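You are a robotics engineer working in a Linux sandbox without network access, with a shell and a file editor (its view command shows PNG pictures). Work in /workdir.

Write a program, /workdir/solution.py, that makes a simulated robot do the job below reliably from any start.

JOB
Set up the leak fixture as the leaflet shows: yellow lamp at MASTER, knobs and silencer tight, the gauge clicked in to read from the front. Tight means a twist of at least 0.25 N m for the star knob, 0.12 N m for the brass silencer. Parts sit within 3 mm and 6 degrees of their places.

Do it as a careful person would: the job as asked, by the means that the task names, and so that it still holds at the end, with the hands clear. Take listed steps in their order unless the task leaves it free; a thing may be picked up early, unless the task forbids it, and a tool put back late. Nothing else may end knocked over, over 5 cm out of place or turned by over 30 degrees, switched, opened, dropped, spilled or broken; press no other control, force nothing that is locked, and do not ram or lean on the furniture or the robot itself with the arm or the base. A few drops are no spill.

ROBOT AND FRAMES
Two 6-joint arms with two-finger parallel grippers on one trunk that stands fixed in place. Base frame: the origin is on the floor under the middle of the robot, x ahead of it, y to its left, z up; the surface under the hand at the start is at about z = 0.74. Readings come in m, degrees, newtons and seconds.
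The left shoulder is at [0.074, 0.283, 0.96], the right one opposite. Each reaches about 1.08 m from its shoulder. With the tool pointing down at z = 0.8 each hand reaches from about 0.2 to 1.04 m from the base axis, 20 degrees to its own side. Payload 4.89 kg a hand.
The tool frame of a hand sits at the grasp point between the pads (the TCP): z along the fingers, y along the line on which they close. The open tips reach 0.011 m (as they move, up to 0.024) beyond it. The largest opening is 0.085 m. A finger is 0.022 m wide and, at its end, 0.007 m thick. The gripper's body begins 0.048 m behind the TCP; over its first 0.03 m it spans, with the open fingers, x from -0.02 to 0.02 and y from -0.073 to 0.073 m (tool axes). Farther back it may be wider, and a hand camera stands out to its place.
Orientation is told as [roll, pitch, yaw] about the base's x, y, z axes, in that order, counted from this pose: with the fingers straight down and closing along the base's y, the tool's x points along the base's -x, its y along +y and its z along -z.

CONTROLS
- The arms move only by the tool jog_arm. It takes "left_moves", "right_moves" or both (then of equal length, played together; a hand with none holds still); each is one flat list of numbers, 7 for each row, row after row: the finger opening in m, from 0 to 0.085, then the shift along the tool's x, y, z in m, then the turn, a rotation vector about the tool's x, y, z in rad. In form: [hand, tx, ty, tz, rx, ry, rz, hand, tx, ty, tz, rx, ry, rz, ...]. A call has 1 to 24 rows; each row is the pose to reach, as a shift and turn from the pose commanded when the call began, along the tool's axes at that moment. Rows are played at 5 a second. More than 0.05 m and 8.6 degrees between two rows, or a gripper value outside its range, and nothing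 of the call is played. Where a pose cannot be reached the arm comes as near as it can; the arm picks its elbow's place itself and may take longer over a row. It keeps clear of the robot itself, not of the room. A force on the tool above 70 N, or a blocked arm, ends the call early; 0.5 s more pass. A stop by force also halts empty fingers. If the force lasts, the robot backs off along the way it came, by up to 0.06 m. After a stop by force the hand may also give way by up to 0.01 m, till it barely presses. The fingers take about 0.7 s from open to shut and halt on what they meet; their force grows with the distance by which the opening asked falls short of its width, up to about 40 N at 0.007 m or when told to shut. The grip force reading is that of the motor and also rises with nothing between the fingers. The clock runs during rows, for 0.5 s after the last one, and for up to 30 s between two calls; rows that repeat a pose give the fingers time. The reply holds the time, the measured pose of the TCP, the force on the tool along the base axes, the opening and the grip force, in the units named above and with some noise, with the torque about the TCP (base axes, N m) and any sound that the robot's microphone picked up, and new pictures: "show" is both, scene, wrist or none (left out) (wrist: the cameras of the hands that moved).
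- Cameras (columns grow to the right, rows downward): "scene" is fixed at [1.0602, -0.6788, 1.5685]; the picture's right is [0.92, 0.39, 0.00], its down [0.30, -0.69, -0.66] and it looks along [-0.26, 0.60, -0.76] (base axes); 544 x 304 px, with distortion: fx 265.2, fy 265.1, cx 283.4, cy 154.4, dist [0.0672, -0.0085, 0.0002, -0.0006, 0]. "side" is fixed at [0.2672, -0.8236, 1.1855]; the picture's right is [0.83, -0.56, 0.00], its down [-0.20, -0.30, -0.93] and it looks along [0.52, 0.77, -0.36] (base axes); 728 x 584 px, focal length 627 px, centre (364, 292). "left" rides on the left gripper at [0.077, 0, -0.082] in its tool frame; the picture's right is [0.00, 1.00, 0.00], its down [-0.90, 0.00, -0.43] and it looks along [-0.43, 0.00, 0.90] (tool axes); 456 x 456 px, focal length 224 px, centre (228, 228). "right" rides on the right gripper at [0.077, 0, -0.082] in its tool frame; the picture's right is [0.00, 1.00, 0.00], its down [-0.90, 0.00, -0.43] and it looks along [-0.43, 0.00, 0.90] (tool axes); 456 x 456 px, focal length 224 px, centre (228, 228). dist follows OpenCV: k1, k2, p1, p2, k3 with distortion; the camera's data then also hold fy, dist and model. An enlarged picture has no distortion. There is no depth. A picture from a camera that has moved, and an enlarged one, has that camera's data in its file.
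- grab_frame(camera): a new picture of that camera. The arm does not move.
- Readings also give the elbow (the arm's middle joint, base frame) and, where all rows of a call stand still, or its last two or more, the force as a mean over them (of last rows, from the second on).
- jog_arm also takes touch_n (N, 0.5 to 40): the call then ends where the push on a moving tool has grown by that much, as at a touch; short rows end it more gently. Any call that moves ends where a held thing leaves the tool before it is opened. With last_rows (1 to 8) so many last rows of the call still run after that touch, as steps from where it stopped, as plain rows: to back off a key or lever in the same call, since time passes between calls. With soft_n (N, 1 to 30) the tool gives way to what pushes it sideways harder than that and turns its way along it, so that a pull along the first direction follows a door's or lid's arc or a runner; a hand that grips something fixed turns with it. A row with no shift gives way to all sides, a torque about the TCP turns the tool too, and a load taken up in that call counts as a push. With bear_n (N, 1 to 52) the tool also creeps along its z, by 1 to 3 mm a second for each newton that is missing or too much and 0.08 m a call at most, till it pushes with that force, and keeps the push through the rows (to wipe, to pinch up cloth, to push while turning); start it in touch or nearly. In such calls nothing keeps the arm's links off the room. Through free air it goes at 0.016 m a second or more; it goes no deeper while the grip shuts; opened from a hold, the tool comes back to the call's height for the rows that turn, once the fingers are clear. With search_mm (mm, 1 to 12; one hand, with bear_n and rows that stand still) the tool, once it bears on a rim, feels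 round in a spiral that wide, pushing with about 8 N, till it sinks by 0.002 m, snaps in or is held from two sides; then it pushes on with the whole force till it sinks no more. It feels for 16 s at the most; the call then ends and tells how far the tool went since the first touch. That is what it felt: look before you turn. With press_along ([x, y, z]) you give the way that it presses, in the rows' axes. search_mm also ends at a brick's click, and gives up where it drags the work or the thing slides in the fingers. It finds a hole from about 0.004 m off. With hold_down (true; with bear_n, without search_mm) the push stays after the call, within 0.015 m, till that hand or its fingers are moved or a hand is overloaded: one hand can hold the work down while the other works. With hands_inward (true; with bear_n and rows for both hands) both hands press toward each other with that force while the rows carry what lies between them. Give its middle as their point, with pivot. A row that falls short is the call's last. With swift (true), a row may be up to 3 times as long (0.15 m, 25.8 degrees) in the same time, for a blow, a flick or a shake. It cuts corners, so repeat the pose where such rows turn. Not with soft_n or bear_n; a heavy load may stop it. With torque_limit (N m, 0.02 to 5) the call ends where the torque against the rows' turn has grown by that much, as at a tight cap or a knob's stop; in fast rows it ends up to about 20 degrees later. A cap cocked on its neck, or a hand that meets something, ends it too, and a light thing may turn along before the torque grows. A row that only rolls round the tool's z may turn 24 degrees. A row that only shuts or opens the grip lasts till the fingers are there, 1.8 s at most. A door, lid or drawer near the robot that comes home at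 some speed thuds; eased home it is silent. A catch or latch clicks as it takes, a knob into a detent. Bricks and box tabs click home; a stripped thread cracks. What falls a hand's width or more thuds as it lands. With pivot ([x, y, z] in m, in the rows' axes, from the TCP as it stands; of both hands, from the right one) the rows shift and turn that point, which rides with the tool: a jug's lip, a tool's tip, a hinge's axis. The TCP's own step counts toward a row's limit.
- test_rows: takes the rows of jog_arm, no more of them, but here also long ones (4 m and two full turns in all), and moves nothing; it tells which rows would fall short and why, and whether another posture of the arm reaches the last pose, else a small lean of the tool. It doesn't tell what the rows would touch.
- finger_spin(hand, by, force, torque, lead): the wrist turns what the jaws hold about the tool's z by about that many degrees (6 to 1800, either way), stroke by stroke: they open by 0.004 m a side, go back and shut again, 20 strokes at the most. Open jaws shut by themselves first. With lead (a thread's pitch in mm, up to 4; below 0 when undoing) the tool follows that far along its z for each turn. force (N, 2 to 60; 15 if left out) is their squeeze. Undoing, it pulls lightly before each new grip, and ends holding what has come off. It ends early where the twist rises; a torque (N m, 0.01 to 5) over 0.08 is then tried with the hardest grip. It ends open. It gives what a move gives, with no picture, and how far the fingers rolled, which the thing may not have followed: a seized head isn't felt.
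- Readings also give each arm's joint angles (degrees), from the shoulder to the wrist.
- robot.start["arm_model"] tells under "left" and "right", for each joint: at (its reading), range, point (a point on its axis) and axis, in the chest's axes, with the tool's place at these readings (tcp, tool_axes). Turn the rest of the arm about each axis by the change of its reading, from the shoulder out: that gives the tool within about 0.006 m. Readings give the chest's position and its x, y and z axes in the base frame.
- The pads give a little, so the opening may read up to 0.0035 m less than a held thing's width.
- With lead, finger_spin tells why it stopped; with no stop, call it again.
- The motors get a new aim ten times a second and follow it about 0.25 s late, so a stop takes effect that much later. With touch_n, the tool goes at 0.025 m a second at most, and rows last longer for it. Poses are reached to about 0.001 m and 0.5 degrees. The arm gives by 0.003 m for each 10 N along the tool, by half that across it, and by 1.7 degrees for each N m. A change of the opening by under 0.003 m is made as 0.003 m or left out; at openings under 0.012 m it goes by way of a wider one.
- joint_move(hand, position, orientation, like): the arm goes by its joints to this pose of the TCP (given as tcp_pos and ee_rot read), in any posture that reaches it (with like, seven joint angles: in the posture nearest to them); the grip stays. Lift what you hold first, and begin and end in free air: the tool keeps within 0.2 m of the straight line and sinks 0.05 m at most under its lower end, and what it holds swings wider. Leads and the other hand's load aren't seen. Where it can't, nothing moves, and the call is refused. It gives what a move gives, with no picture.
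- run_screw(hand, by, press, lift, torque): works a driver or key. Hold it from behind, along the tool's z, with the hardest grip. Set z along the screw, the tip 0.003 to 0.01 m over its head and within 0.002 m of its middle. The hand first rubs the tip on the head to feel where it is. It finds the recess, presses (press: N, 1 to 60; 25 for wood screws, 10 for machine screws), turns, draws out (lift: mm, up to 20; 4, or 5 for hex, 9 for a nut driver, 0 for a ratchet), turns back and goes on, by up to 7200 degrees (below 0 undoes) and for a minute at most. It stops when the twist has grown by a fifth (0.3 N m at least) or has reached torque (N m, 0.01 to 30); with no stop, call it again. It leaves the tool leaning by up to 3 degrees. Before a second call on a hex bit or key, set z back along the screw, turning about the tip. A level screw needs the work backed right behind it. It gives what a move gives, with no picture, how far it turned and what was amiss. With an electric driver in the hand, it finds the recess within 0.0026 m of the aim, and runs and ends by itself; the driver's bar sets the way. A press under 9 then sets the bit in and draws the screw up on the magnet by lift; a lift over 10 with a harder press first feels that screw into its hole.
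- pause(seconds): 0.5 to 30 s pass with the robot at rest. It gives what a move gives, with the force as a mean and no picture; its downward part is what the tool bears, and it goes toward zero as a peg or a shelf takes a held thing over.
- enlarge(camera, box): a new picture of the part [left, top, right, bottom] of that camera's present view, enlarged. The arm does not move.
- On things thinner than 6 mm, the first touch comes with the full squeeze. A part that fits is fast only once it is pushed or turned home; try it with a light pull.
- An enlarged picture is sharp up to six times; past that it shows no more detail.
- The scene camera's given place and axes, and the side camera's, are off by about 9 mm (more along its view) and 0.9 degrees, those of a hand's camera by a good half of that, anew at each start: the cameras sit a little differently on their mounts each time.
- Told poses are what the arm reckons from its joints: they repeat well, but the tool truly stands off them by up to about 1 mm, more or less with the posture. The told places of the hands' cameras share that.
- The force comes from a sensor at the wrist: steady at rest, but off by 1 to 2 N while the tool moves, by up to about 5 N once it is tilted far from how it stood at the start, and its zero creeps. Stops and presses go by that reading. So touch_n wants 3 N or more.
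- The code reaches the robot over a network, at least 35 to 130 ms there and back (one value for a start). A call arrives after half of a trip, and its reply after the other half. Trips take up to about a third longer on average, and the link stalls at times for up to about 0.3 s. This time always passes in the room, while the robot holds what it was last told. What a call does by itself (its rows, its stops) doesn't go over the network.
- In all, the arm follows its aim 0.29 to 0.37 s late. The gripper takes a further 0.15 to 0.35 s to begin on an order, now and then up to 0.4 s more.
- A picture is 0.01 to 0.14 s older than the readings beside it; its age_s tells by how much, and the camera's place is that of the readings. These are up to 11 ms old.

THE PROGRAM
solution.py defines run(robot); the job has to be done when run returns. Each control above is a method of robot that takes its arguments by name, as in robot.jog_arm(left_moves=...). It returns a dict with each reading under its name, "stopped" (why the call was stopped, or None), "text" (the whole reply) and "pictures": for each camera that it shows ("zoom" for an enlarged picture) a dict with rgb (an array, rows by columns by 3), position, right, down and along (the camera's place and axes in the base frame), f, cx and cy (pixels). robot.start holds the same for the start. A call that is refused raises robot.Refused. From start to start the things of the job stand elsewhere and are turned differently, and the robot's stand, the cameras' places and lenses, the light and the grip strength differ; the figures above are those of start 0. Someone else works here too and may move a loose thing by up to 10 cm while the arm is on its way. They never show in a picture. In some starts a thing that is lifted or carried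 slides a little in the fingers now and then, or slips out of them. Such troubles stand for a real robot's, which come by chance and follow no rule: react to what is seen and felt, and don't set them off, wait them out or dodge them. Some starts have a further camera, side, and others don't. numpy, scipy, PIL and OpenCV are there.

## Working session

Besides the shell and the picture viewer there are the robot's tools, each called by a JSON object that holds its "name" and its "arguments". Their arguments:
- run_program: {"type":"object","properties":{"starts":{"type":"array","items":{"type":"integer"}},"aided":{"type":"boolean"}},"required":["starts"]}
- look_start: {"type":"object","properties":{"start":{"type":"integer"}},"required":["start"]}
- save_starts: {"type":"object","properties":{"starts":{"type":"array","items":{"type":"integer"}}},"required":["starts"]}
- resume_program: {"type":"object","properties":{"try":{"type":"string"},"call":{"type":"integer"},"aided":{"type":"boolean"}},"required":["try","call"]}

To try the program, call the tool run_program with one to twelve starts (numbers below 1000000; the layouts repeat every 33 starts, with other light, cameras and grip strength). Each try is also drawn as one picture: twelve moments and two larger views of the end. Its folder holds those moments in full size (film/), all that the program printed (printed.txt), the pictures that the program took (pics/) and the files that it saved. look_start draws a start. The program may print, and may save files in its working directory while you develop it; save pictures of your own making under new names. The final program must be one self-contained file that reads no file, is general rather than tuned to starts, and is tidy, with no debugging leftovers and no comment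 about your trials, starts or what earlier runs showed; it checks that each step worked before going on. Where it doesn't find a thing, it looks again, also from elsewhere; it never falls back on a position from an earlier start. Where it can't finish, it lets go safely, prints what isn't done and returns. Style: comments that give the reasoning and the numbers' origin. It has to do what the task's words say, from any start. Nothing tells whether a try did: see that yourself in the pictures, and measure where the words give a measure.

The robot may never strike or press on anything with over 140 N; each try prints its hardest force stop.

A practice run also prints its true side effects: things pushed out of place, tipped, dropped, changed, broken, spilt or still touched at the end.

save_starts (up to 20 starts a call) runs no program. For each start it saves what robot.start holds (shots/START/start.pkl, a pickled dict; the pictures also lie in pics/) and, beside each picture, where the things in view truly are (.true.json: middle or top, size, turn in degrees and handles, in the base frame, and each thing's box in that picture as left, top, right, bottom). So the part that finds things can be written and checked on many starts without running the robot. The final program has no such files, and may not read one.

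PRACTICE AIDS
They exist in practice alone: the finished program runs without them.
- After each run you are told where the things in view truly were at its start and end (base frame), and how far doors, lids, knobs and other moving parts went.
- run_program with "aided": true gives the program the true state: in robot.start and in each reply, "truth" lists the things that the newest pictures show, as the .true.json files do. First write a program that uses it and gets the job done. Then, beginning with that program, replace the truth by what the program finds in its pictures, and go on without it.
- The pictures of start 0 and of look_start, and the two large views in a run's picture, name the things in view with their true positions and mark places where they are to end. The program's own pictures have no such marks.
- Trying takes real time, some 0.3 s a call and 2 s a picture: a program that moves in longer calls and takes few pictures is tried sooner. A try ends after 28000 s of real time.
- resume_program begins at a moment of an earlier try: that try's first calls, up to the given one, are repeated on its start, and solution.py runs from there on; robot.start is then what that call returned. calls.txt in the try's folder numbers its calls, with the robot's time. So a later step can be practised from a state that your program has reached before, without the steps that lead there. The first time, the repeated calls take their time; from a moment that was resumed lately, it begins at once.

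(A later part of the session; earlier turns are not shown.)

```bash
cd /workdir; sed -n 1,290p dev/f_job.py
```

```text
# ---------------------------------------------------------------- the job

Load = namedtuple('Load', 'arm part grip width')  # grip: the hand's pose in the part's frame

ATTEMPTS = 10  # at each step
# Where a hand looks over its half of the bench (x, y to its own side), 0.3 m above it.
OVERLOOKS = [(0.64, 0.12), (0.82, 0.14), (0.90, 0.42)]
# Where it looks at the plate from all round, to learn how its camera sits (x, y, z in mm on the plate, yaw, tilt).
SIGHTINGS = [(-10, 190, 170, -95, 0), (0, 140, 110, -20, 15), (-10, 60, 130, 85, 0), (0, 40, 100, -10, 20)]


class Job:
    def __init__(self, robot):
        self.arms = [Arm(robot, 'left'), Arm(robot, 'right')]
        self.bench = self.load = None

    # ---- getting to know the bench

    def survey(self):
        views = []
        for arm in self.arms:
            views.append(View(arm.lens, arm))
            arm.grip = WIDE
            arm.move(arm.home, rest=2)
            views.append(arm.picture())
        for arm in self.arms:
            for x, y in OVERLOOKS:
                arm.move(hand_pose((x, y * arm.sign, 1.03), 0), rest=2, step=0.045)
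                views.append(arm.picture())
            self.calibrate(arm, views)
            arm.move(raised(arm.pose, 0.05), arm.home, step=0.045)
        for view in views:
            view.layers.clear()  # they were made before the mounts were known
        self.bench = Bench(views, self.arms[0].plate)
        # The easiest come first, since each thing found is ruled out for those that follow.
        for name in ('bar', 'bell', 'bell', 'ring', 'ring', 'knob', 'knob', 'yellow lamp', 'holder',
                     'black lamp', 'nest', 'nest', 'gauge', 'silencer'):
            pose, score = self.bench.search(views, name)
            note('found', name, pose[:3, 3], score)
            if score > LIKELY:
                self.bench.put(Thing(name, pose), pose)

    def calibrate(self, arm, views):
        """Finds the plate and the camera's true mount together, and adds the pictures taken to the views."""
        for lift in (0, 0.04):
            scores, yaws = likeness(views, 'plate', WHOLE_MAP)
            best = np.unravel_index(scores.argmax(), MAP_SIZE)
            guess = shift(*cell_place(*best), PLATE_TOP) @ turn('z', yaws[best])
            for x, y, z, yaw, tilt in SIGHTINGS if scores[best] > 0.2 else []:
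                sighting = hand_pose(np.array([x, y * arm.sign, z]) * MM, yaw * arm.sign, tilt)
                arm.move(raised(guess @ sighting, lift), rest=2, step=0.045)
                views.append(arm.picture())
            share = fit_plate_and_mount(arm, [view for view in views if view.arm is arm], guess)
            note('plate', arm.side, arm.plate[:3, 3], yaw_of(arm.plate), untwist(arm.mount) * 1000, scores[best], share)
            if share > SURE:
                return
            arm.move(hand_pose((0.8, 0.05 * arm.sign, 1.08), 0), rest=2)
            views.append(arm.picture())
        raise Trouble('the plate was not found')

    # ---- getting about

    def travel(self, arm, goal, rest=1):
        """Takes one hand to the goal, once the other is out of the way."""
        for other in self.arms:
            if other is not arm and np.linalg.norm(other.pose[:3, 3] - other.home[:3, 3]) > 0.02:
                self.travel(other, other.home)
        points, part = hand_points(round(max(arm.grip, arm.width), 3), round(arm.width, 3)), None
        if self.load and self.load.arm is arm:
            part = self.load.part
            points = np.r_[points, Thing(part.name, inv(self.load.grip)).points()]
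        poses = route(arm, goal, points, self.bench.heights(part)[-1], low=part is not None)
        stopped = arm.play([arm.within_reach(pose) for pose in poses + [goal] * rest])
        if stopped:
            raise Trouble(stopped)

    def look(self, arm, point, yaw, distance=0.115):
        """Brings the open hand to where its camera sees the point from close by."""
        heading = np.degrees(np.arctan2(point[1] - arm.base[1], point[0] - arm.base[0]))
        heights = self.bench.heights()[-1]
        for towards, back, tilt in product((yaw, heading), (0, 0.04, 0.1, 0.2), (0, 10, 20, 30, 40)):
            pose = hand_pose(point, towards, tilt) @ shift(z=-distance - back)
            points = apply(pose, hand_points(WIDE))
            if arm.reaches(pose) and (points[:, 2] > heights[cells(points)] + 0.01).all():
                break
        arm.grip = WIDE
        self.travel(arm, pose, rest=2)

    def working_arm(self):
        return max(self.arms, key=lambda arm: np.linalg.norm(arm.pose[:3, 3] - arm.home[:3, 3]))

    def nearer_arm(self, point):
        return self.arms[0 if point[1] > 0 else 1]

    # ---- finding a part

    def inspect(self, arm, part, yaw):
        """Measures a standing part from close by, following it if it has been moved. Tells whether it was found."""
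        for _ in range(3):
            expected = part.middle()
            self.look(arm, expected, yaw)
            self.bench.refresh(arm.picture())
            if np.linalg.norm(part.middle() - expected) < 0.03:
                break
        view = arm.close_up(part.middle(), part.radius() + 0.018)
        pose, share = standing_pose(view, part)
        note('inspect', part.name, part.pose[:3, 3], pose[:3, 3], yaw_of(pose), lean_of(pose), share)
        if share > CLEAR:
            part.pose = pose
        return share > CLEAR

    def seen_in_place(self, part, place):
        """Whether a close look shows the part in its place. If so, its pose is set there, turned as it is seen."""
        arm, kind = self.working_arm(), KINDS[part.name]
        seated = Thing(part.name, arm.plate @ place)
        self.look(arm, seated.middle(), yaw_of(arm.pose), 0.09)
        view = arm.close_up(seated.middle(), seated.radius() + 0.012)
        pose, share = best_fit(view, part.name, spun(seated.pose, kind), (2, 2, 2, 3, 3, 10 * bool(kind.corners)), 0.005)
        if part.name == 'gauge':
            pose = with_dial(view, pose)
        spin = turn('z', yaw_of(inv(seated.pose) @ pose) * (part.name != 'bar'))
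        note('check', part.name, untwist(inv(seated.pose) @ pose)[:3] * 1000, np.degrees(untwist(inv(seated.pose) @ pose)[3:]), share, 0, apparent_shift(view, seated, pose @ inv(spin)) * 1000)
        if share < SURE or apparent_shift(view, seated, pose @ inv(spin)) > 2.5 * MM:
            return False
        part.pose = seated.pose @ spin
        return True

    def examine(self, part, point):
        """Measures from two sides a part that may lie at the point in any way. Returns what is seen, or None."""
        arm, views, spots = self.nearer_arm(point), [], []
        for yaw in (50 * arm.sign, -50 * arm.sign):
            self.look(arm, point, yaw, 0.1 + part.radius())
            spots.append(self.bench.stray(arm.picture(), part, point, 0.06))
            if spots[-1] is None:
                return None
            views.append(arm.close_up(spots[-1], part.radius() + 0.02))
        pose, share = fallen_pose(views, part.name, spots)
        note('examine', part.name, Thing(part.name, pose).middle(), yaw_of(pose), lean_of(pose), share, spots)
        return Thing(part.name, pose) if share > PLAIN else None

    def hunt(self, part):
        """Looks for a part round its last place, and then all over the bench."""
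        last_seen, mistakes = part.middle()[:2], []
        places = sorted(product((0.88, 0.6), (0.15, 0.45, -0.15, -0.45)), key=lambda place: np.linalg.norm(place - last_seen))
        for place in (last_seen, *places):
            arm, point = self.nearer_arm(place), np.array([*place, BENCH + 0.025])
            self.look(arm, point, 0, 0.22)
            view = arm.picture()
            self.bench.refresh(view, but=part)
            for _ in range(3):
                spot = self.bench.stray(view, part, point, 0.25, mistakes)
                note('hunt', part.name, point, spot)
                if spot is None:
                    break
                found = self.examine(part, spot)
                if found:
                    return self.bench.put(part, found.pose)
                mistakes.append(spot)
        raise Trouble('it was not found')

    def find(self, part, place):
        """Measures anew where a loose part is."""
        seat = self.arms[0].plate @ place
        if np.linalg.norm((part.middle() - seat[:3, 3])[:2]) < 0.04 and self.seen_in_place(part, place):
            return
        if lean_of(part.pose) < 30:
            leg = plan(self.bench, part, place, self.arms)
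            arm, yaw = (leg.arm, yaw_of(part.pose @ leg.grip)) if leg.cost < np.inf else (self.nearer_arm(part.middle()), 0)
            if self.inspect(arm, part, yaw):
                return
        self.hunt(part)

    # ---- handling a part

    def take(self, part, leg):
        arm = leg.arm
        hover = max(np.ptp(part.points()[:, 2]) + 0.01, 0.03)
        arm.grip = leg.width + GAP
        self.travel(arm, raised(part.pose @ leg.grip, hover), rest=2)
        # A last look, since someone may have moved it while the hand was on its way.
        view = arm.close_up(part.middle(), part.radius() + 0.01)
        pose, share = slid_on_bench(view, part)
        note('hover', part.name, (pose[:3, 3] - part.pose[:3, 3]) * 1000, yaw_of(pose) - yaw_of(part.pose), share)
        if share < 0.3:  # the bare bench gives 0.1 at the most
            raise Trouble('it is not where it was seen')
        part.pose = pose
        grasp = part.pose @ leg.grip
        arm.settle(raised(grasp, hover))
        if arm.touch(grasp) and arm.pose[2, 3] > grasp[2, 3] + 2 * MM:
            raise Trouble('the fingers met something on the way down')
        arm.set_grip(0)
        if not arm.holds(leg.width):
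            raise Trouble('the fingers did not close on it')
        self.load = Load(arm, part, leg.grip, leg.width)

    def check_hold(self):
        if not self.load.arm.holds(self.load.width):
            raise Trouble('it slipped out of the fingers')

    def lift(self):
        """Draws the held part straight up out of whatever it stands in; the heaviest, the bar, weighs under 9 N."""
        arm = self.load.arm
        stuck = arm.touch(raised(arm.pose, 0.022), 12)
        self.check_hold()
        if stuck:
            raise Trouble('it does not come loose')

    def has_slid(self):
        """Looks whether the part has moved in the fingers, and if so notes how it is held now."""
        arm, part, grip, width = self.load
        self.check_hold()
        part.pose = arm.pose @ inv(grip)
        view = arm.close_up(part.middle(), part.radius() + 0.012)
        pose, share = held_pose(view, part)
        note('in hand', part.name, (Thing(part.name, pose).middle() - part.middle()) * 1000, lean_of(pose), share, apparent_shift(view, part, pose) * 1000)
        if share < SURE or apparent_shift(view, part, pose) < 0.7 * MM + part.radius() / 100:
            return False
        self.load = Load(arm, part, inv(pose) @ arm.pose, width)
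        return True

    def carry(self, frame, costs, height):
        """Brings the held part to this height over the frame, turned the easiest way. Returns the hand's pose
        that would set it down there."""
        arm, part = self.load[:2]
        options = costs(Hold(self.load.grip, self.load.width, 0), self.bench.heights(part))
        if options.min() == np.inf:
            raise Trouble('there is no room to set it down')
        frame = frame @ SPUN[options.argmin()]
        for _ in range(3):
            self.travel(arm, raised(frame @ self.load.grip, height + 0.012), rest=2)
            if not self.has_slid():
                break
        goal = frame @ self.load.grip
        if not arm.reaches(goal, -0.004):
            raise Trouble('it has slid too far')
        arm.settle(raised(goal, height + 0.004))
        return goal

    def let_go(self):
        arm, part, grip, width = self.load
        part.pose, self.load = arm.pose @ inv(grip), None
        arm.set_grip(width + GAP)
        arm.move(raised(arm.pose, 0.045), step=0.02)

    def set_down(self, stop):
        """Leaves the held part on the bench."""
        arm, part = self.load[:2]
        goal = self.carry(stop, lambda hold, maps: hand_costs(arm, stop, hold, maps) + turn_costs(part.name, False), 0.004)
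        arm.touch(raised(goal, -6 * MM), 3.5, 0.0015)
        self.let_go()

    def seat(self, place):
        """Puts the held part in its place on the plate."""
        arm, part = self.load[:2]
        name, entry = part.name, KINDS[part.name].entry * MM
        goal = self.carry(arm.plate @ place, lambda hold, maps: seat_costs(arm, name, place, hold, maps) + turn_costs(name, True), entry)
        # The ring is let go at the top of the collar, a thread has yet to be turned in, and the gauge to be clicked in.
        short = THREADS[name].travel if name in THREADS else {'ring': KINDS[name].entry, 'gauge': 3}.get(name, 0)
        depth = raised(goal, short * MM)

        def is_down():
            note('above its depth', (arm.pose[2, 3] - depth[2, 3]) * 1000)
            self.check_hold()
            return arm.pose[2, 3] < depth[2, 3] + 2.5 * MM

        arm.heard = ''
        arm.touch(raised(depth, -5 * MM), 4, 0.002)
        if not is_down() and name != 'ring':
            arm.bear(8)
            if not is_down():
                arm.bear(10, search_mm=4)
        if not is_down():
            raise Trouble('it does not go into its place')
        if name in THREADS:
            self.start_thread()
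        if name == 'gauge':
            self.click_in()
        self.check_hold()
        self.let_go()
        part.pose, part.loose = arm.plate @ place, False

    def reach_down(self, arm, goal, opening, past=0.0):
        """Lowers the open fingers round a seated part. Returns how far above the goal they stopped."""
        arm.grip = opening
        self.travel(arm, raised(goal, 0.03))
        arm.settle(raised(goal, 0.03))
        arm.touch(raised(goal, -past), 5, 0.003)
        return arm.pose[2, 3] - goal[2, 3]
```

```bash
cd /workdir; sed -n 290,540p dev/f_job.py; cat dev/odd dev/odd2 dev/fast.py dev/drop2.py
```

```text
        return arm.pose[2, 3] - goal[2, 3]

    def press_ring(self, arm, place):
        """Pushes the ring flat onto its seat with both finger tips, which clear the collar by 2 mm,
        or by more if one has landed on it."""
        seat = arm.plate @ place
        maps = self.bench.heights(*[thing for thing in self.bench.things if not thing.loose])
        for opening in (51.5, 54.5):
            ways = [hold_at((0, 0, 5.5), tilt, 9 * np.sign(tilt), opening, tilt / 15) for tilt in (0, 10, 20, 30)]
            costs = np.array([hand_costs(arm, seat, way, maps) for way in ways])
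            if costs.min() == np.inf:
                raise Trouble('there is no room to press it down')
            way, spin = np.unravel_index(costs.argmin(), costs.shape)
            goal = seat @ SPUN[spin] @ ways[way].pose
            if self.reach_down(arm, goal, opening * MM, 4 * MM) > 1.5 * MM:
                arm.bear(10)
            note('pressed', (arm.pose[2, 3] - goal[2, 3]) * 1000)
            down = arm.pose[2, 3] < goal[2, 3] + 3 * MM
            arm.move(raised(arm.pose, 0.03), step=0.02)
            if down:
                return

    def drag(self, part):
        """Draws a part that the fingers can't get round out of its corner, with their tips pressed on it."""
        arm, pose, past, way = plan_dragging(self.bench, part, self.arms)
        if self.reach_down(arm, pose, 0, past) > MM - past:
            arm.bear(15, int(np.linalg.norm(way) / 0.0035) + 1, way)
        else:  # the tips are in its hollow
            arm.touch(shift(*way) @ arm.pose, 6)
        note('dragged', way * 1000)
        arm.move(raised(arm.pose, 0.045), step=0.02)
        part.pose = shift(*0.7 * way) @ part.pose

    def is_fast(self):
        """Tries the held part with a light pull."""
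        arm = self.load.arm
        start = arm.pose
        fast = arm.touch(raised(start, 12 * MM), 5, 0.001)
        note('pull', fast, (arm.pose[2, 3] - start[2, 3]) * 1000)
        self.check_hold()
        if fast:
            arm.move(start, rest=2)
        return fast

    def start_thread(self):
        arm, part, grip, _ = self.load
        pose = arm.pose @ inv(grip)
        arm.play([raised(pose, -0.01 * MM * degrees) @ turn('z', -degrees) @ grip for degrees in range(6, 61, 6)],
                 torque_limit=1.5 * THREADS[part.name].tight)
        if not self.is_fast():
            raise Trouble('the thread did not take')

    def click_in(self):
        """The coupler snaps at 20 to 24 N; at 28 N the gauge begins to slide in the fingers."""
        arm = self.load.arm
        for force in (24, 28):
            if 'snap' not in arm.heard:
                arm.bear(force, rows=6)
        if 'snap' not in arm.heard and not self.is_fast():
            raise Trouble('it did not click in')

    def tighten(self, part, place):
        """Turns a started thread home, stroke by stroke, and then on till it is tight."""
        pitch, travel, clear, tight = THREADS[part.name]
        arm, hold, first, span = plan_turning(self.bench, part, place, self.arms)
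        seat, to_go = arm.plate @ place, travel / pitch * 360 - 60
        note('turning', arm.side, 180 - lean_of(hold.pose), first, span)

        def stroke(degrees):
            return raised(seat, max(to_go - degrees, 0) / 360 * pitch * MM) @ turn('z', first - degrees) @ hold.pose

        def turned_by():
            return wrap(first - yaw_of(inv(seat) @ arm.pose @ inv(hold.pose)) - span / 2) + span / 2

        def torque():
            return (arm.moment + np.cross(arm.pose[:3, 3] - seat[:3, 3], arm.force))[2]

        def gets_tight():
            """Turns on in small steps with the hardest grip. The reading jitters by up to 0.15 N m,
            so six steps have to show a third more twist than is asked."""
            zero, twists, high = torque(), [], 0
            arm.set_grip(0)
            while high < 6 and turned_by() < span - 3 and len(twists) < 40:
                arm.play([seat @ turn('z', -3) @ inv(seat) @ arm.pose] * 3)
                twists.append(torque() - zero)
                note('creep', turned_by(), twists[-1])
                high += twists[-1] > 1.33 * tight
                if len(twists) > 5 and max(twists[-6:]) < tight / 2:
                    break  # it still turns freely
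            arm.set_grip(clear * MM)
            return high == 6

        if self.reach_down(arm, stroke(0), clear * MM) > 3 * MM:
            raise Trouble('the fingers met something on the way down')
        while to_go > -1800:
            # Fast strokes take a light grip, which slips before the thread can come to harm.
            swift, aim = to_go - span > 100, arm.pose
            arm.set_grip(hold.width - 5 * MM if to_go > 0 else 0)
            if not arm.holds(hold.width):
                raise Trouble('the fingers did not close on it')
            steps = np.linspace(0, span, int(span / (20 if swift else 8)) + 2)[1:]
            stopped = arm.play([stroke(degrees) for degrees in steps], aim, torque_limit=tight / 2 + 0.09, swift=swift)
            note('stroke', to_go, turned_by(), torque(), stopped)
            arm.set_grip(clear * MM)
            if stopped and turned_by() < span - 24 and gets_tight():
                arm.move(raised(arm.pose, 0.045), step=0.02)
                return
            done, aim = turned_by(), arm.pose if stopped else stroke(span)
            to_go -= max(done, 20)
            steps = np.linspace(done, 0, int(abs(done) / 20) + 2)[1:]
            if arm.play([stroke(degrees) for degrees in (*steps, 0)], aim, swift=True):
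                raise Trouble('the fingers met something as they swung back')
        raise Trouble('it does not get tight')

    def swivel(self, part, place, degrees):
        """Turns the gauge in its coupler, as far as one stroke allows."""
        arm, hold, first, span = plan_turning(self.bench, part, place, self.arms)
        degrees = np.clip(degrees, -span, span)
        poses = [arm.plate @ place @ turn('z', first - span / 2 + degrees * part_way) @ hold.pose
                 for part_way in np.linspace(-0.5, 0.5, int(abs(degrees) / 7) + 2)]
        if self.reach_down(arm, poses[0], hold.width + GAP) > 3 * MM:
            raise Trouble('the fingers met something on the way down')
        arm.set_grip(0)
        arm.play(poses + poses[-1:] * 2)
        arm.set_grip(hold.width + GAP)
        arm.move(raised(arm.pose, 0.045), step=0.02)

    def check(self, part, place):
        """Makes sure that the part sits in its place. One picture can mislead, so a doubt is settled from two sides."""
        seat = part.pose = self.working_arm().plate @ place
        if not self.seen_in_place(part, place):
            found = self.examine(part, part.middle())
            if found is None or not found.is_over(seat, 3 * MM, 6):
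                raise Trouble('it does not sit in its place')
            part.pose = found.pose

    # ---- the steps

    def bring(self, part, place):
        """Takes the part to its place, or one leg of the way there."""
        seat, entry = self.arms[0].plate @ place, KINDS[part.name].entry * MM
        leg = plan(self.bench, part, place, self.arms)
        # A part that has slipped may have fallen into its place by itself.
        begun = part.is_over(seat, entry + 3 * MM, 20)
        if part.name == 'ring' and begun or part.name not in (*THREADS, 'gauge') and part.is_over(seat, 2 * MM, 4):
            part.pose, part.loose = seat, False
            return
        if leg.cost == np.inf:
            return self.drag(part)
        note('leg', leg.cost, leg.arm.side, yaw_of(part.pose @ leg.grip), 180 - lean_of(part.pose @ leg.grip), leg.stop is not None)
        self.take(part, leg)
        if begun and part.name in (*THREADS, 'gauge') and self.is_fast():
            self.let_go()
            part.loose = False
            return
        self.lift()
        if leg.stop is None:
            self.seat(place)
        else:
            self.set_down(leg.stop)

    def secure(self, part, place):
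        """Presses or screws a part home that is in its place, and checks it."""
        if part.name == 'ring':
            self.press_ring(self.working_arm(), place)
        if part.name in THREADS:
            self.tighten(part, place)
        for _ in range(5):
            self.check(part, place)
            askew = yaw_of(inv(self.working_arm().plate @ place) @ part.pose)
            if part.name != 'gauge' or abs(askew) < 2.5:
                return
            self.swivel(part, place, -askew)
        raise Trouble('it does not face the front')

    def make_safe(self):
        """After a trouble: lays down what is still held, and lifts the hands clear."""
        if self.load:
            arm, part, grip, width = self.load
            stuck = arm.touch(raised(arm.pose, KINDS[part.name].entry * MM + 0.012), 10, 0.002)
            part.pose = arm.pose @ inv(grip)
            if not arm.holds(width):
                part.pose, self.load = shift(*part.middle()[:2], BENCH) @ turn('z', yaw_of(part.pose)), None
            elif stuck:
                self.let_go()
            else:
                spot = self.bench.free_spot(part)[:3, 3] - [*part.middle()[:2], part.points()[:, 2].min()]
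                self.travel(arm, shift(*spot + 0.04 * UP) @ arm.pose)
                arm.touch(raised(arm.pose, -0.05), 3.5, 0.002)
                self.let_go()
        for arm in self.arms:
            if arm.pose[2, 3] < 0.95:
                arm.set_grip(max(arm.grip, arm.width + GAP))
                arm.move(raised(arm.pose, 0.045), step=0.02)

    def fit(self, name, place):
        """One step of the leaflet. After any trouble the part is looked for anew."""
        # Of two like parts, that on the side of the place. One that the survey has missed is looked for first.
        parts = [thing for thing in self.bench.things if thing.name == name and thing.loose]
        part = max(parts, key=lambda part: part.pose[1, 3] * place[1, 3], default=None)
        for attempt in range(ATTEMPTS):
            try:
                if attempt:
                    self.make_safe()
                if part is None:
                    part = self.hunt(Thing(name, shift(0.7, 0, BENCH)))
                for _ in range(5):
                    self.find(part, place)
                    self.bring(part, place)
                    if not part.loose:
                        return self.secure(part, place)
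            except Trouble as trouble:
                print(f'{name}: {trouble}')
                if part:
                    part.loose = True
        raise Trouble(f'the {name} could not be fitted')

    def withdraw(self):
        for _ in range(3):
            try:
                if self.load or any(arm.pose[2, 3] < 0.83 for arm in self.arms):
                    self.make_safe()
                for arm in self.arms if self.bench else []:
                    self.travel(arm, arm.home)
                return
            except Trouble as trouble:
                print(f'On the way back: {trouble}')


def run(robot):
    job, to_do = Job(robot), list(STEPS)
    try:
        job.survey()
        while to_do:
            name, y, z = to_do[0]
            note('=====', name, y)
            job.fit(name, shift(0, y * MM, z * MM) @ turn('z', 90 if name == 'bar' else 0))
            to_do.pop(0)
        print('The fixture is set up.')
    except Trouble as trouble:
        print(f'Stopped: {trouble}. Not done:', ', '.join(name for name, _, _ in to_do))
    job.withdraw()
#!/bin/bash
# the unusual lines of runs
for r in "$@"; do echo "#### $r"; python3 - $r <<'P'
import sys,re
for l in open(sys.argv[1]+'/printed.txt'):
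    l=l.rstrip(); w=l.split()
    show=False
    if not l.startswith(('[','   [','STATE')): show=True
    if re.search(r'\] (moved|hunt|holds|plate|turning|creep|pull False)',l): show=True
    if 'heard=' in l and 'heard=None' not in l and 'heard=snap' not in l: show=True
    if l.startswith('   [') and not re.search('changed by as much|stop= heard|torque grew',l): show=True
    m=re.search(r'\] in hand .*\] ([\d.]+) ([\d.]+) ([\d.]+) ',l)
    if m and (float(m[2])<.45 or float(m[3])>1.5) and ' ring ' not in l: show=True
    m=re.search(r'truth-believed \[(.*)\] yaw \S+ tilt (\d+)',l)
    if m and ' inspect ' not in l and (max(abs(float(x)) for x in m[1].split())>2.6 or int(m[2])>2) and ' ring ' not in l: show=True
    if m and ' inspect ' in l and (max(abs(float(x)) for x in m[1].split())>12 or int(m[2])>2): show=True
    m=re.search(r'\] (inspect|hover) .* ([\d.]+) (\||$)',l)
    if m and float(m[2])<.65: show=True
    m=re.search(r'\] check .*\] ([\d.]+) (\S+) ([\d.]+)',l)
    if m and (float(m[1])<.6 or float(m[3])>2): show=True
    m=re.search(r'\] pressed (\S+)',l)
    if m and abs(float(m[1]))>1.5: show=True
    if re.search(r'\] leg .* True',l): show=True
    if show: print(l[:200])
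P
done
#!/bin/bash
for r in "$@"; do echo "#### $r"; grep "DROPPED\|examine\|^[a-zA-Z ]*:\|leg .* True\|=====\|fixture" $r/printed.txt | grep -v "on purpose" | sed 's/\[array.*|/|/; s/\[0\.[0-9 .-]*\] //; s/truth-believed//' | cut -c1-130; done
Job.tighten = lambda *a: None
_check = Job.check
Job.check = lambda self, part, place: None if part.name in THREADS else _check(self, part, place)
import random
_slid = Job.has_slid; DONE = set()
def has_slid(self):
    arm, part, grip, width = self.load
    if self.n not in DONE and arm.pose[0, 3] > 0.8:
        DONE.add(self.n)
        rnd = random.Random(f'{self.n} {self.arms[0].plate[1, 3]:.3f} {SEED}')
        a, r = rnd.uniform(0, 6.28), rnd.uniform(2, 16) * MM
        arm.move(shift(r * np.cos(a), r * np.sin(a), rnd.uniform(0, 0.01)) @ arm.pose)
        arm.set_grip(width + 0.02); arm.move(raised(arm.pose, 0.04)); arm.set_grip(0)
        print('DROPPED at', np.round(arm.pose[:3, 3], 3), round(r / MM))
        raise Trouble('dropped on purpose')
    return _slid(self)
Job.has_slid = has_slid
SEED = 1
ATTEMPTS = 4
```

```bash
cd /workdir/dev; grep -n "STATE\|DROPPED\|ring:" ../runs/031_start3/printed.txt | head -20; printf "RESUME=('031_start3',3)\ndel STEPS[4:]\nATTEMPTS=3\n" > /tmp/x.py; ./mk /tmp/x.py; sed -n 195,215p ../runs/031_start3/calls.txt | cut -c1-150
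```

```text
18:STATE 0 call 34
22:DROPPED at [0.934 0.059 0.85 ] 15
37:STATE 1 call 82
41:DROPPED at [ 0.934 -0.044  0.845] 6
47:STATE 2 call 108
51:DROPPED at [ 0.923 -0.02   0.868] 5
52:ring: dropped on purpose
62:ring: it slipped out of the fingers
72:STATE 3 call 170
76:DROPPED at [0.942 0.008 0.867] 10
77:ring: dropped on purpose
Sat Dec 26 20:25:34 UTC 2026
195 384.0 s enlarge
196 387.1 s jog_arm
197 387.2 s grab_frame
198 390.3 s jog_arm
199 390.4 s grab_frame
200 390.5 s enlarge
201 393.2 s jog_arm
202 393.3 s grab_frame
203 393.4 s enlarge
204 403.8 s jog_arm
205 405.1 s jog_arm
206 406.4 s jog_arm
207 409.8 s jog_arm
208 412.9 s jog_arm
209 414.3 s jog_arm
210 416.6 s jog_arm
211 416.7 s enlarge
212 420.0 s jog_arm
213 420.1 s grab_frame
214 423.2 s jog_arm
215 423.3 s grab_frame
```

{"name": "resume_program", "arguments": {"try": "031_start3", "call": 203, "aided": true}}

```text
start 3: the program ran to its end; ended at 501 s after 51 calls; force stops 0; side effects: none; picture: runs/032_start3/film.png
truly, at the start (base frame, m): nylon nest middle [0.638, 0.197, 0.755], turned 124.0 degrees; seal ring middle [0.684, -0.191, 0.754], turned -122.0 degrees; master marker lamp middle [0.794, -0.075, 0.753], turned 7.0 degrees; test bell middle [0.655, 0.335, 0.758], turned -129.0 degrees; nylon nest middle [0.81, 0.187, 0.755], turned -49.0 degrees; seal ring middle [0.636, -0.267, 0.754], turned -122.0 degrees; marker lamp middle [0.813, 0.063, 0.753], turned -55.0 degrees; test bell middle [0.794, 0.306, 0.758], turned 115.0 degrees; clamp bar middle [0.623, 0.011, 0.747], turned 159.0 degrees; star knob middle [0.795, -0.392, 0.752], turned -76.0 degrees; star knob middle [0.928, -0.38, 0.752], turned -104.0 degrees; pressure gauge middle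 [0.991, 0.43, 0.761], turned -48.0 degrees; brass silencer middle [0.95, 0.275, 0.773], turned -118.0 degrees; seal rest middle [0.66, -0.229, 0.746], turned -122.0 degrees
truly, at the end (base frame, m): nylon nest middle [0.94, 0.045, 0.77], turned 72.0 degrees; seal ring middle [0.94, 0.045, 0.776], turned -96.0 degrees; master marker lamp middle [0.794, -0.075, 0.753], turned 7.0 degrees; test bell middle [0.655, 0.335, 0.758], turned -129.0 degrees; nylon nest middle [0.94, -0.045, 0.77], turned -24.0 degrees; seal ring middle [0.94, -0.045, 0.776], turned -118.0 degrees; marker lamp middle [0.813, 0.063, 0.753], turned -55.0 degrees; test bell middle [0.794, 0.306, 0.758], turned 115.0 degrees; clamp bar middle [0.623, 0.011, 0.747], turned 159.0 degrees; star knob middle [0.795, -0.392, 0.752], turned -76.0 degrees; star knob middle [0.928, -0.38, 0.752], turned -104.0 degrees; pressure gauge middle [0.991, 0.43, 0.761], turned -48.0 degrees; brass silencer middle [0.95, 0.275, 0.773], turned -118.0 degrees; seal rest middle [0.66, -0.229, 0.746], turned -122.0 degrees
[393.4] ===== ring 45 
STATE 3 call 170
[405.4] inspect ring [ 0.684 -0.192  0.752] [ 0.6843 -0.1965  0.74  ] -0.00 0.00 0.06 | truth-believed [256.  147.   21.5] yaw -118.0 tilt 0
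[408.5] hunt ring [ 0.684 -0.192  0.765] None 
[411.8] hunt ring [ 0.6   -0.15   0.765] None 
[416.2] hunt ring [ 0.88  -0.15   0.765] [0.952 0.048 0.765] 
[431.0] examine ring [0.9 0.  0.8] -118.64 33.88 0.76 [array([0.948, 0.036, 0.765]), array([0.946, 0.028, 0.765])] | truth-believed [-0.4  0.1 -0.1] yaw -119.0 tilt 34
[431.0] leg 11.85 right 11.25 48.51 False 
[454.7] hover ring [ 0.6 -0.3  0. ] -0.45 0.89 | truth-believed [-0.4  0.1 -0.1] yaw -119.0 tilt 34
[467.8] in hand ring [-2.7 -1.1  1.6] 2.27 1.00 1.75 | truth-believed [-3.5 -1.2  1.4] yaw -95.0 tilt 2
[470.0] in hand ring [-0.1 -0.4 -0. ] 0.20 1.00 0.38 | truth-believed [-0.9 -0.4 -0.1] yaw -94.0 tilt 0
   [474.4] right p=[923.   63.3 811. ] w=4.8 gf=40.0 F=[0.2 0.2 2.4] M=[-0.12  0.1   0.04] stop=stopped in row 6 (right hand): the force on the tool changed by as much as was asked; the  heard=None
[474.4] above its depth -1.27 
[474.4] above its depth -1.27 
   [485.8] right p=[937.4  44.5 801.9] w=52.0 gf=1.7 F=[0.  0.2 2.4] M=[-0.02  0.1   0.07] stop=stopped in row 13 (right hand): the force on the tool changed by as much as was asked; the heard=None
[485.8] pressed -0.08 
[489.6] check ring [ 1.9  0.1 -0.9] [ 0.4 -0.6 -0. ] 0.69 0 1.16 | truth-believed [-0.2  0.1 -0.7] yaw -96.0 tilt 0
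The fixture is set up.
```

```bash
cd /workdir/dev; printf "ATTEMPTS=4\n" > /tmp/x.py; ./mk /tmp/x.py
```

```text
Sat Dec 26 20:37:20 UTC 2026
```

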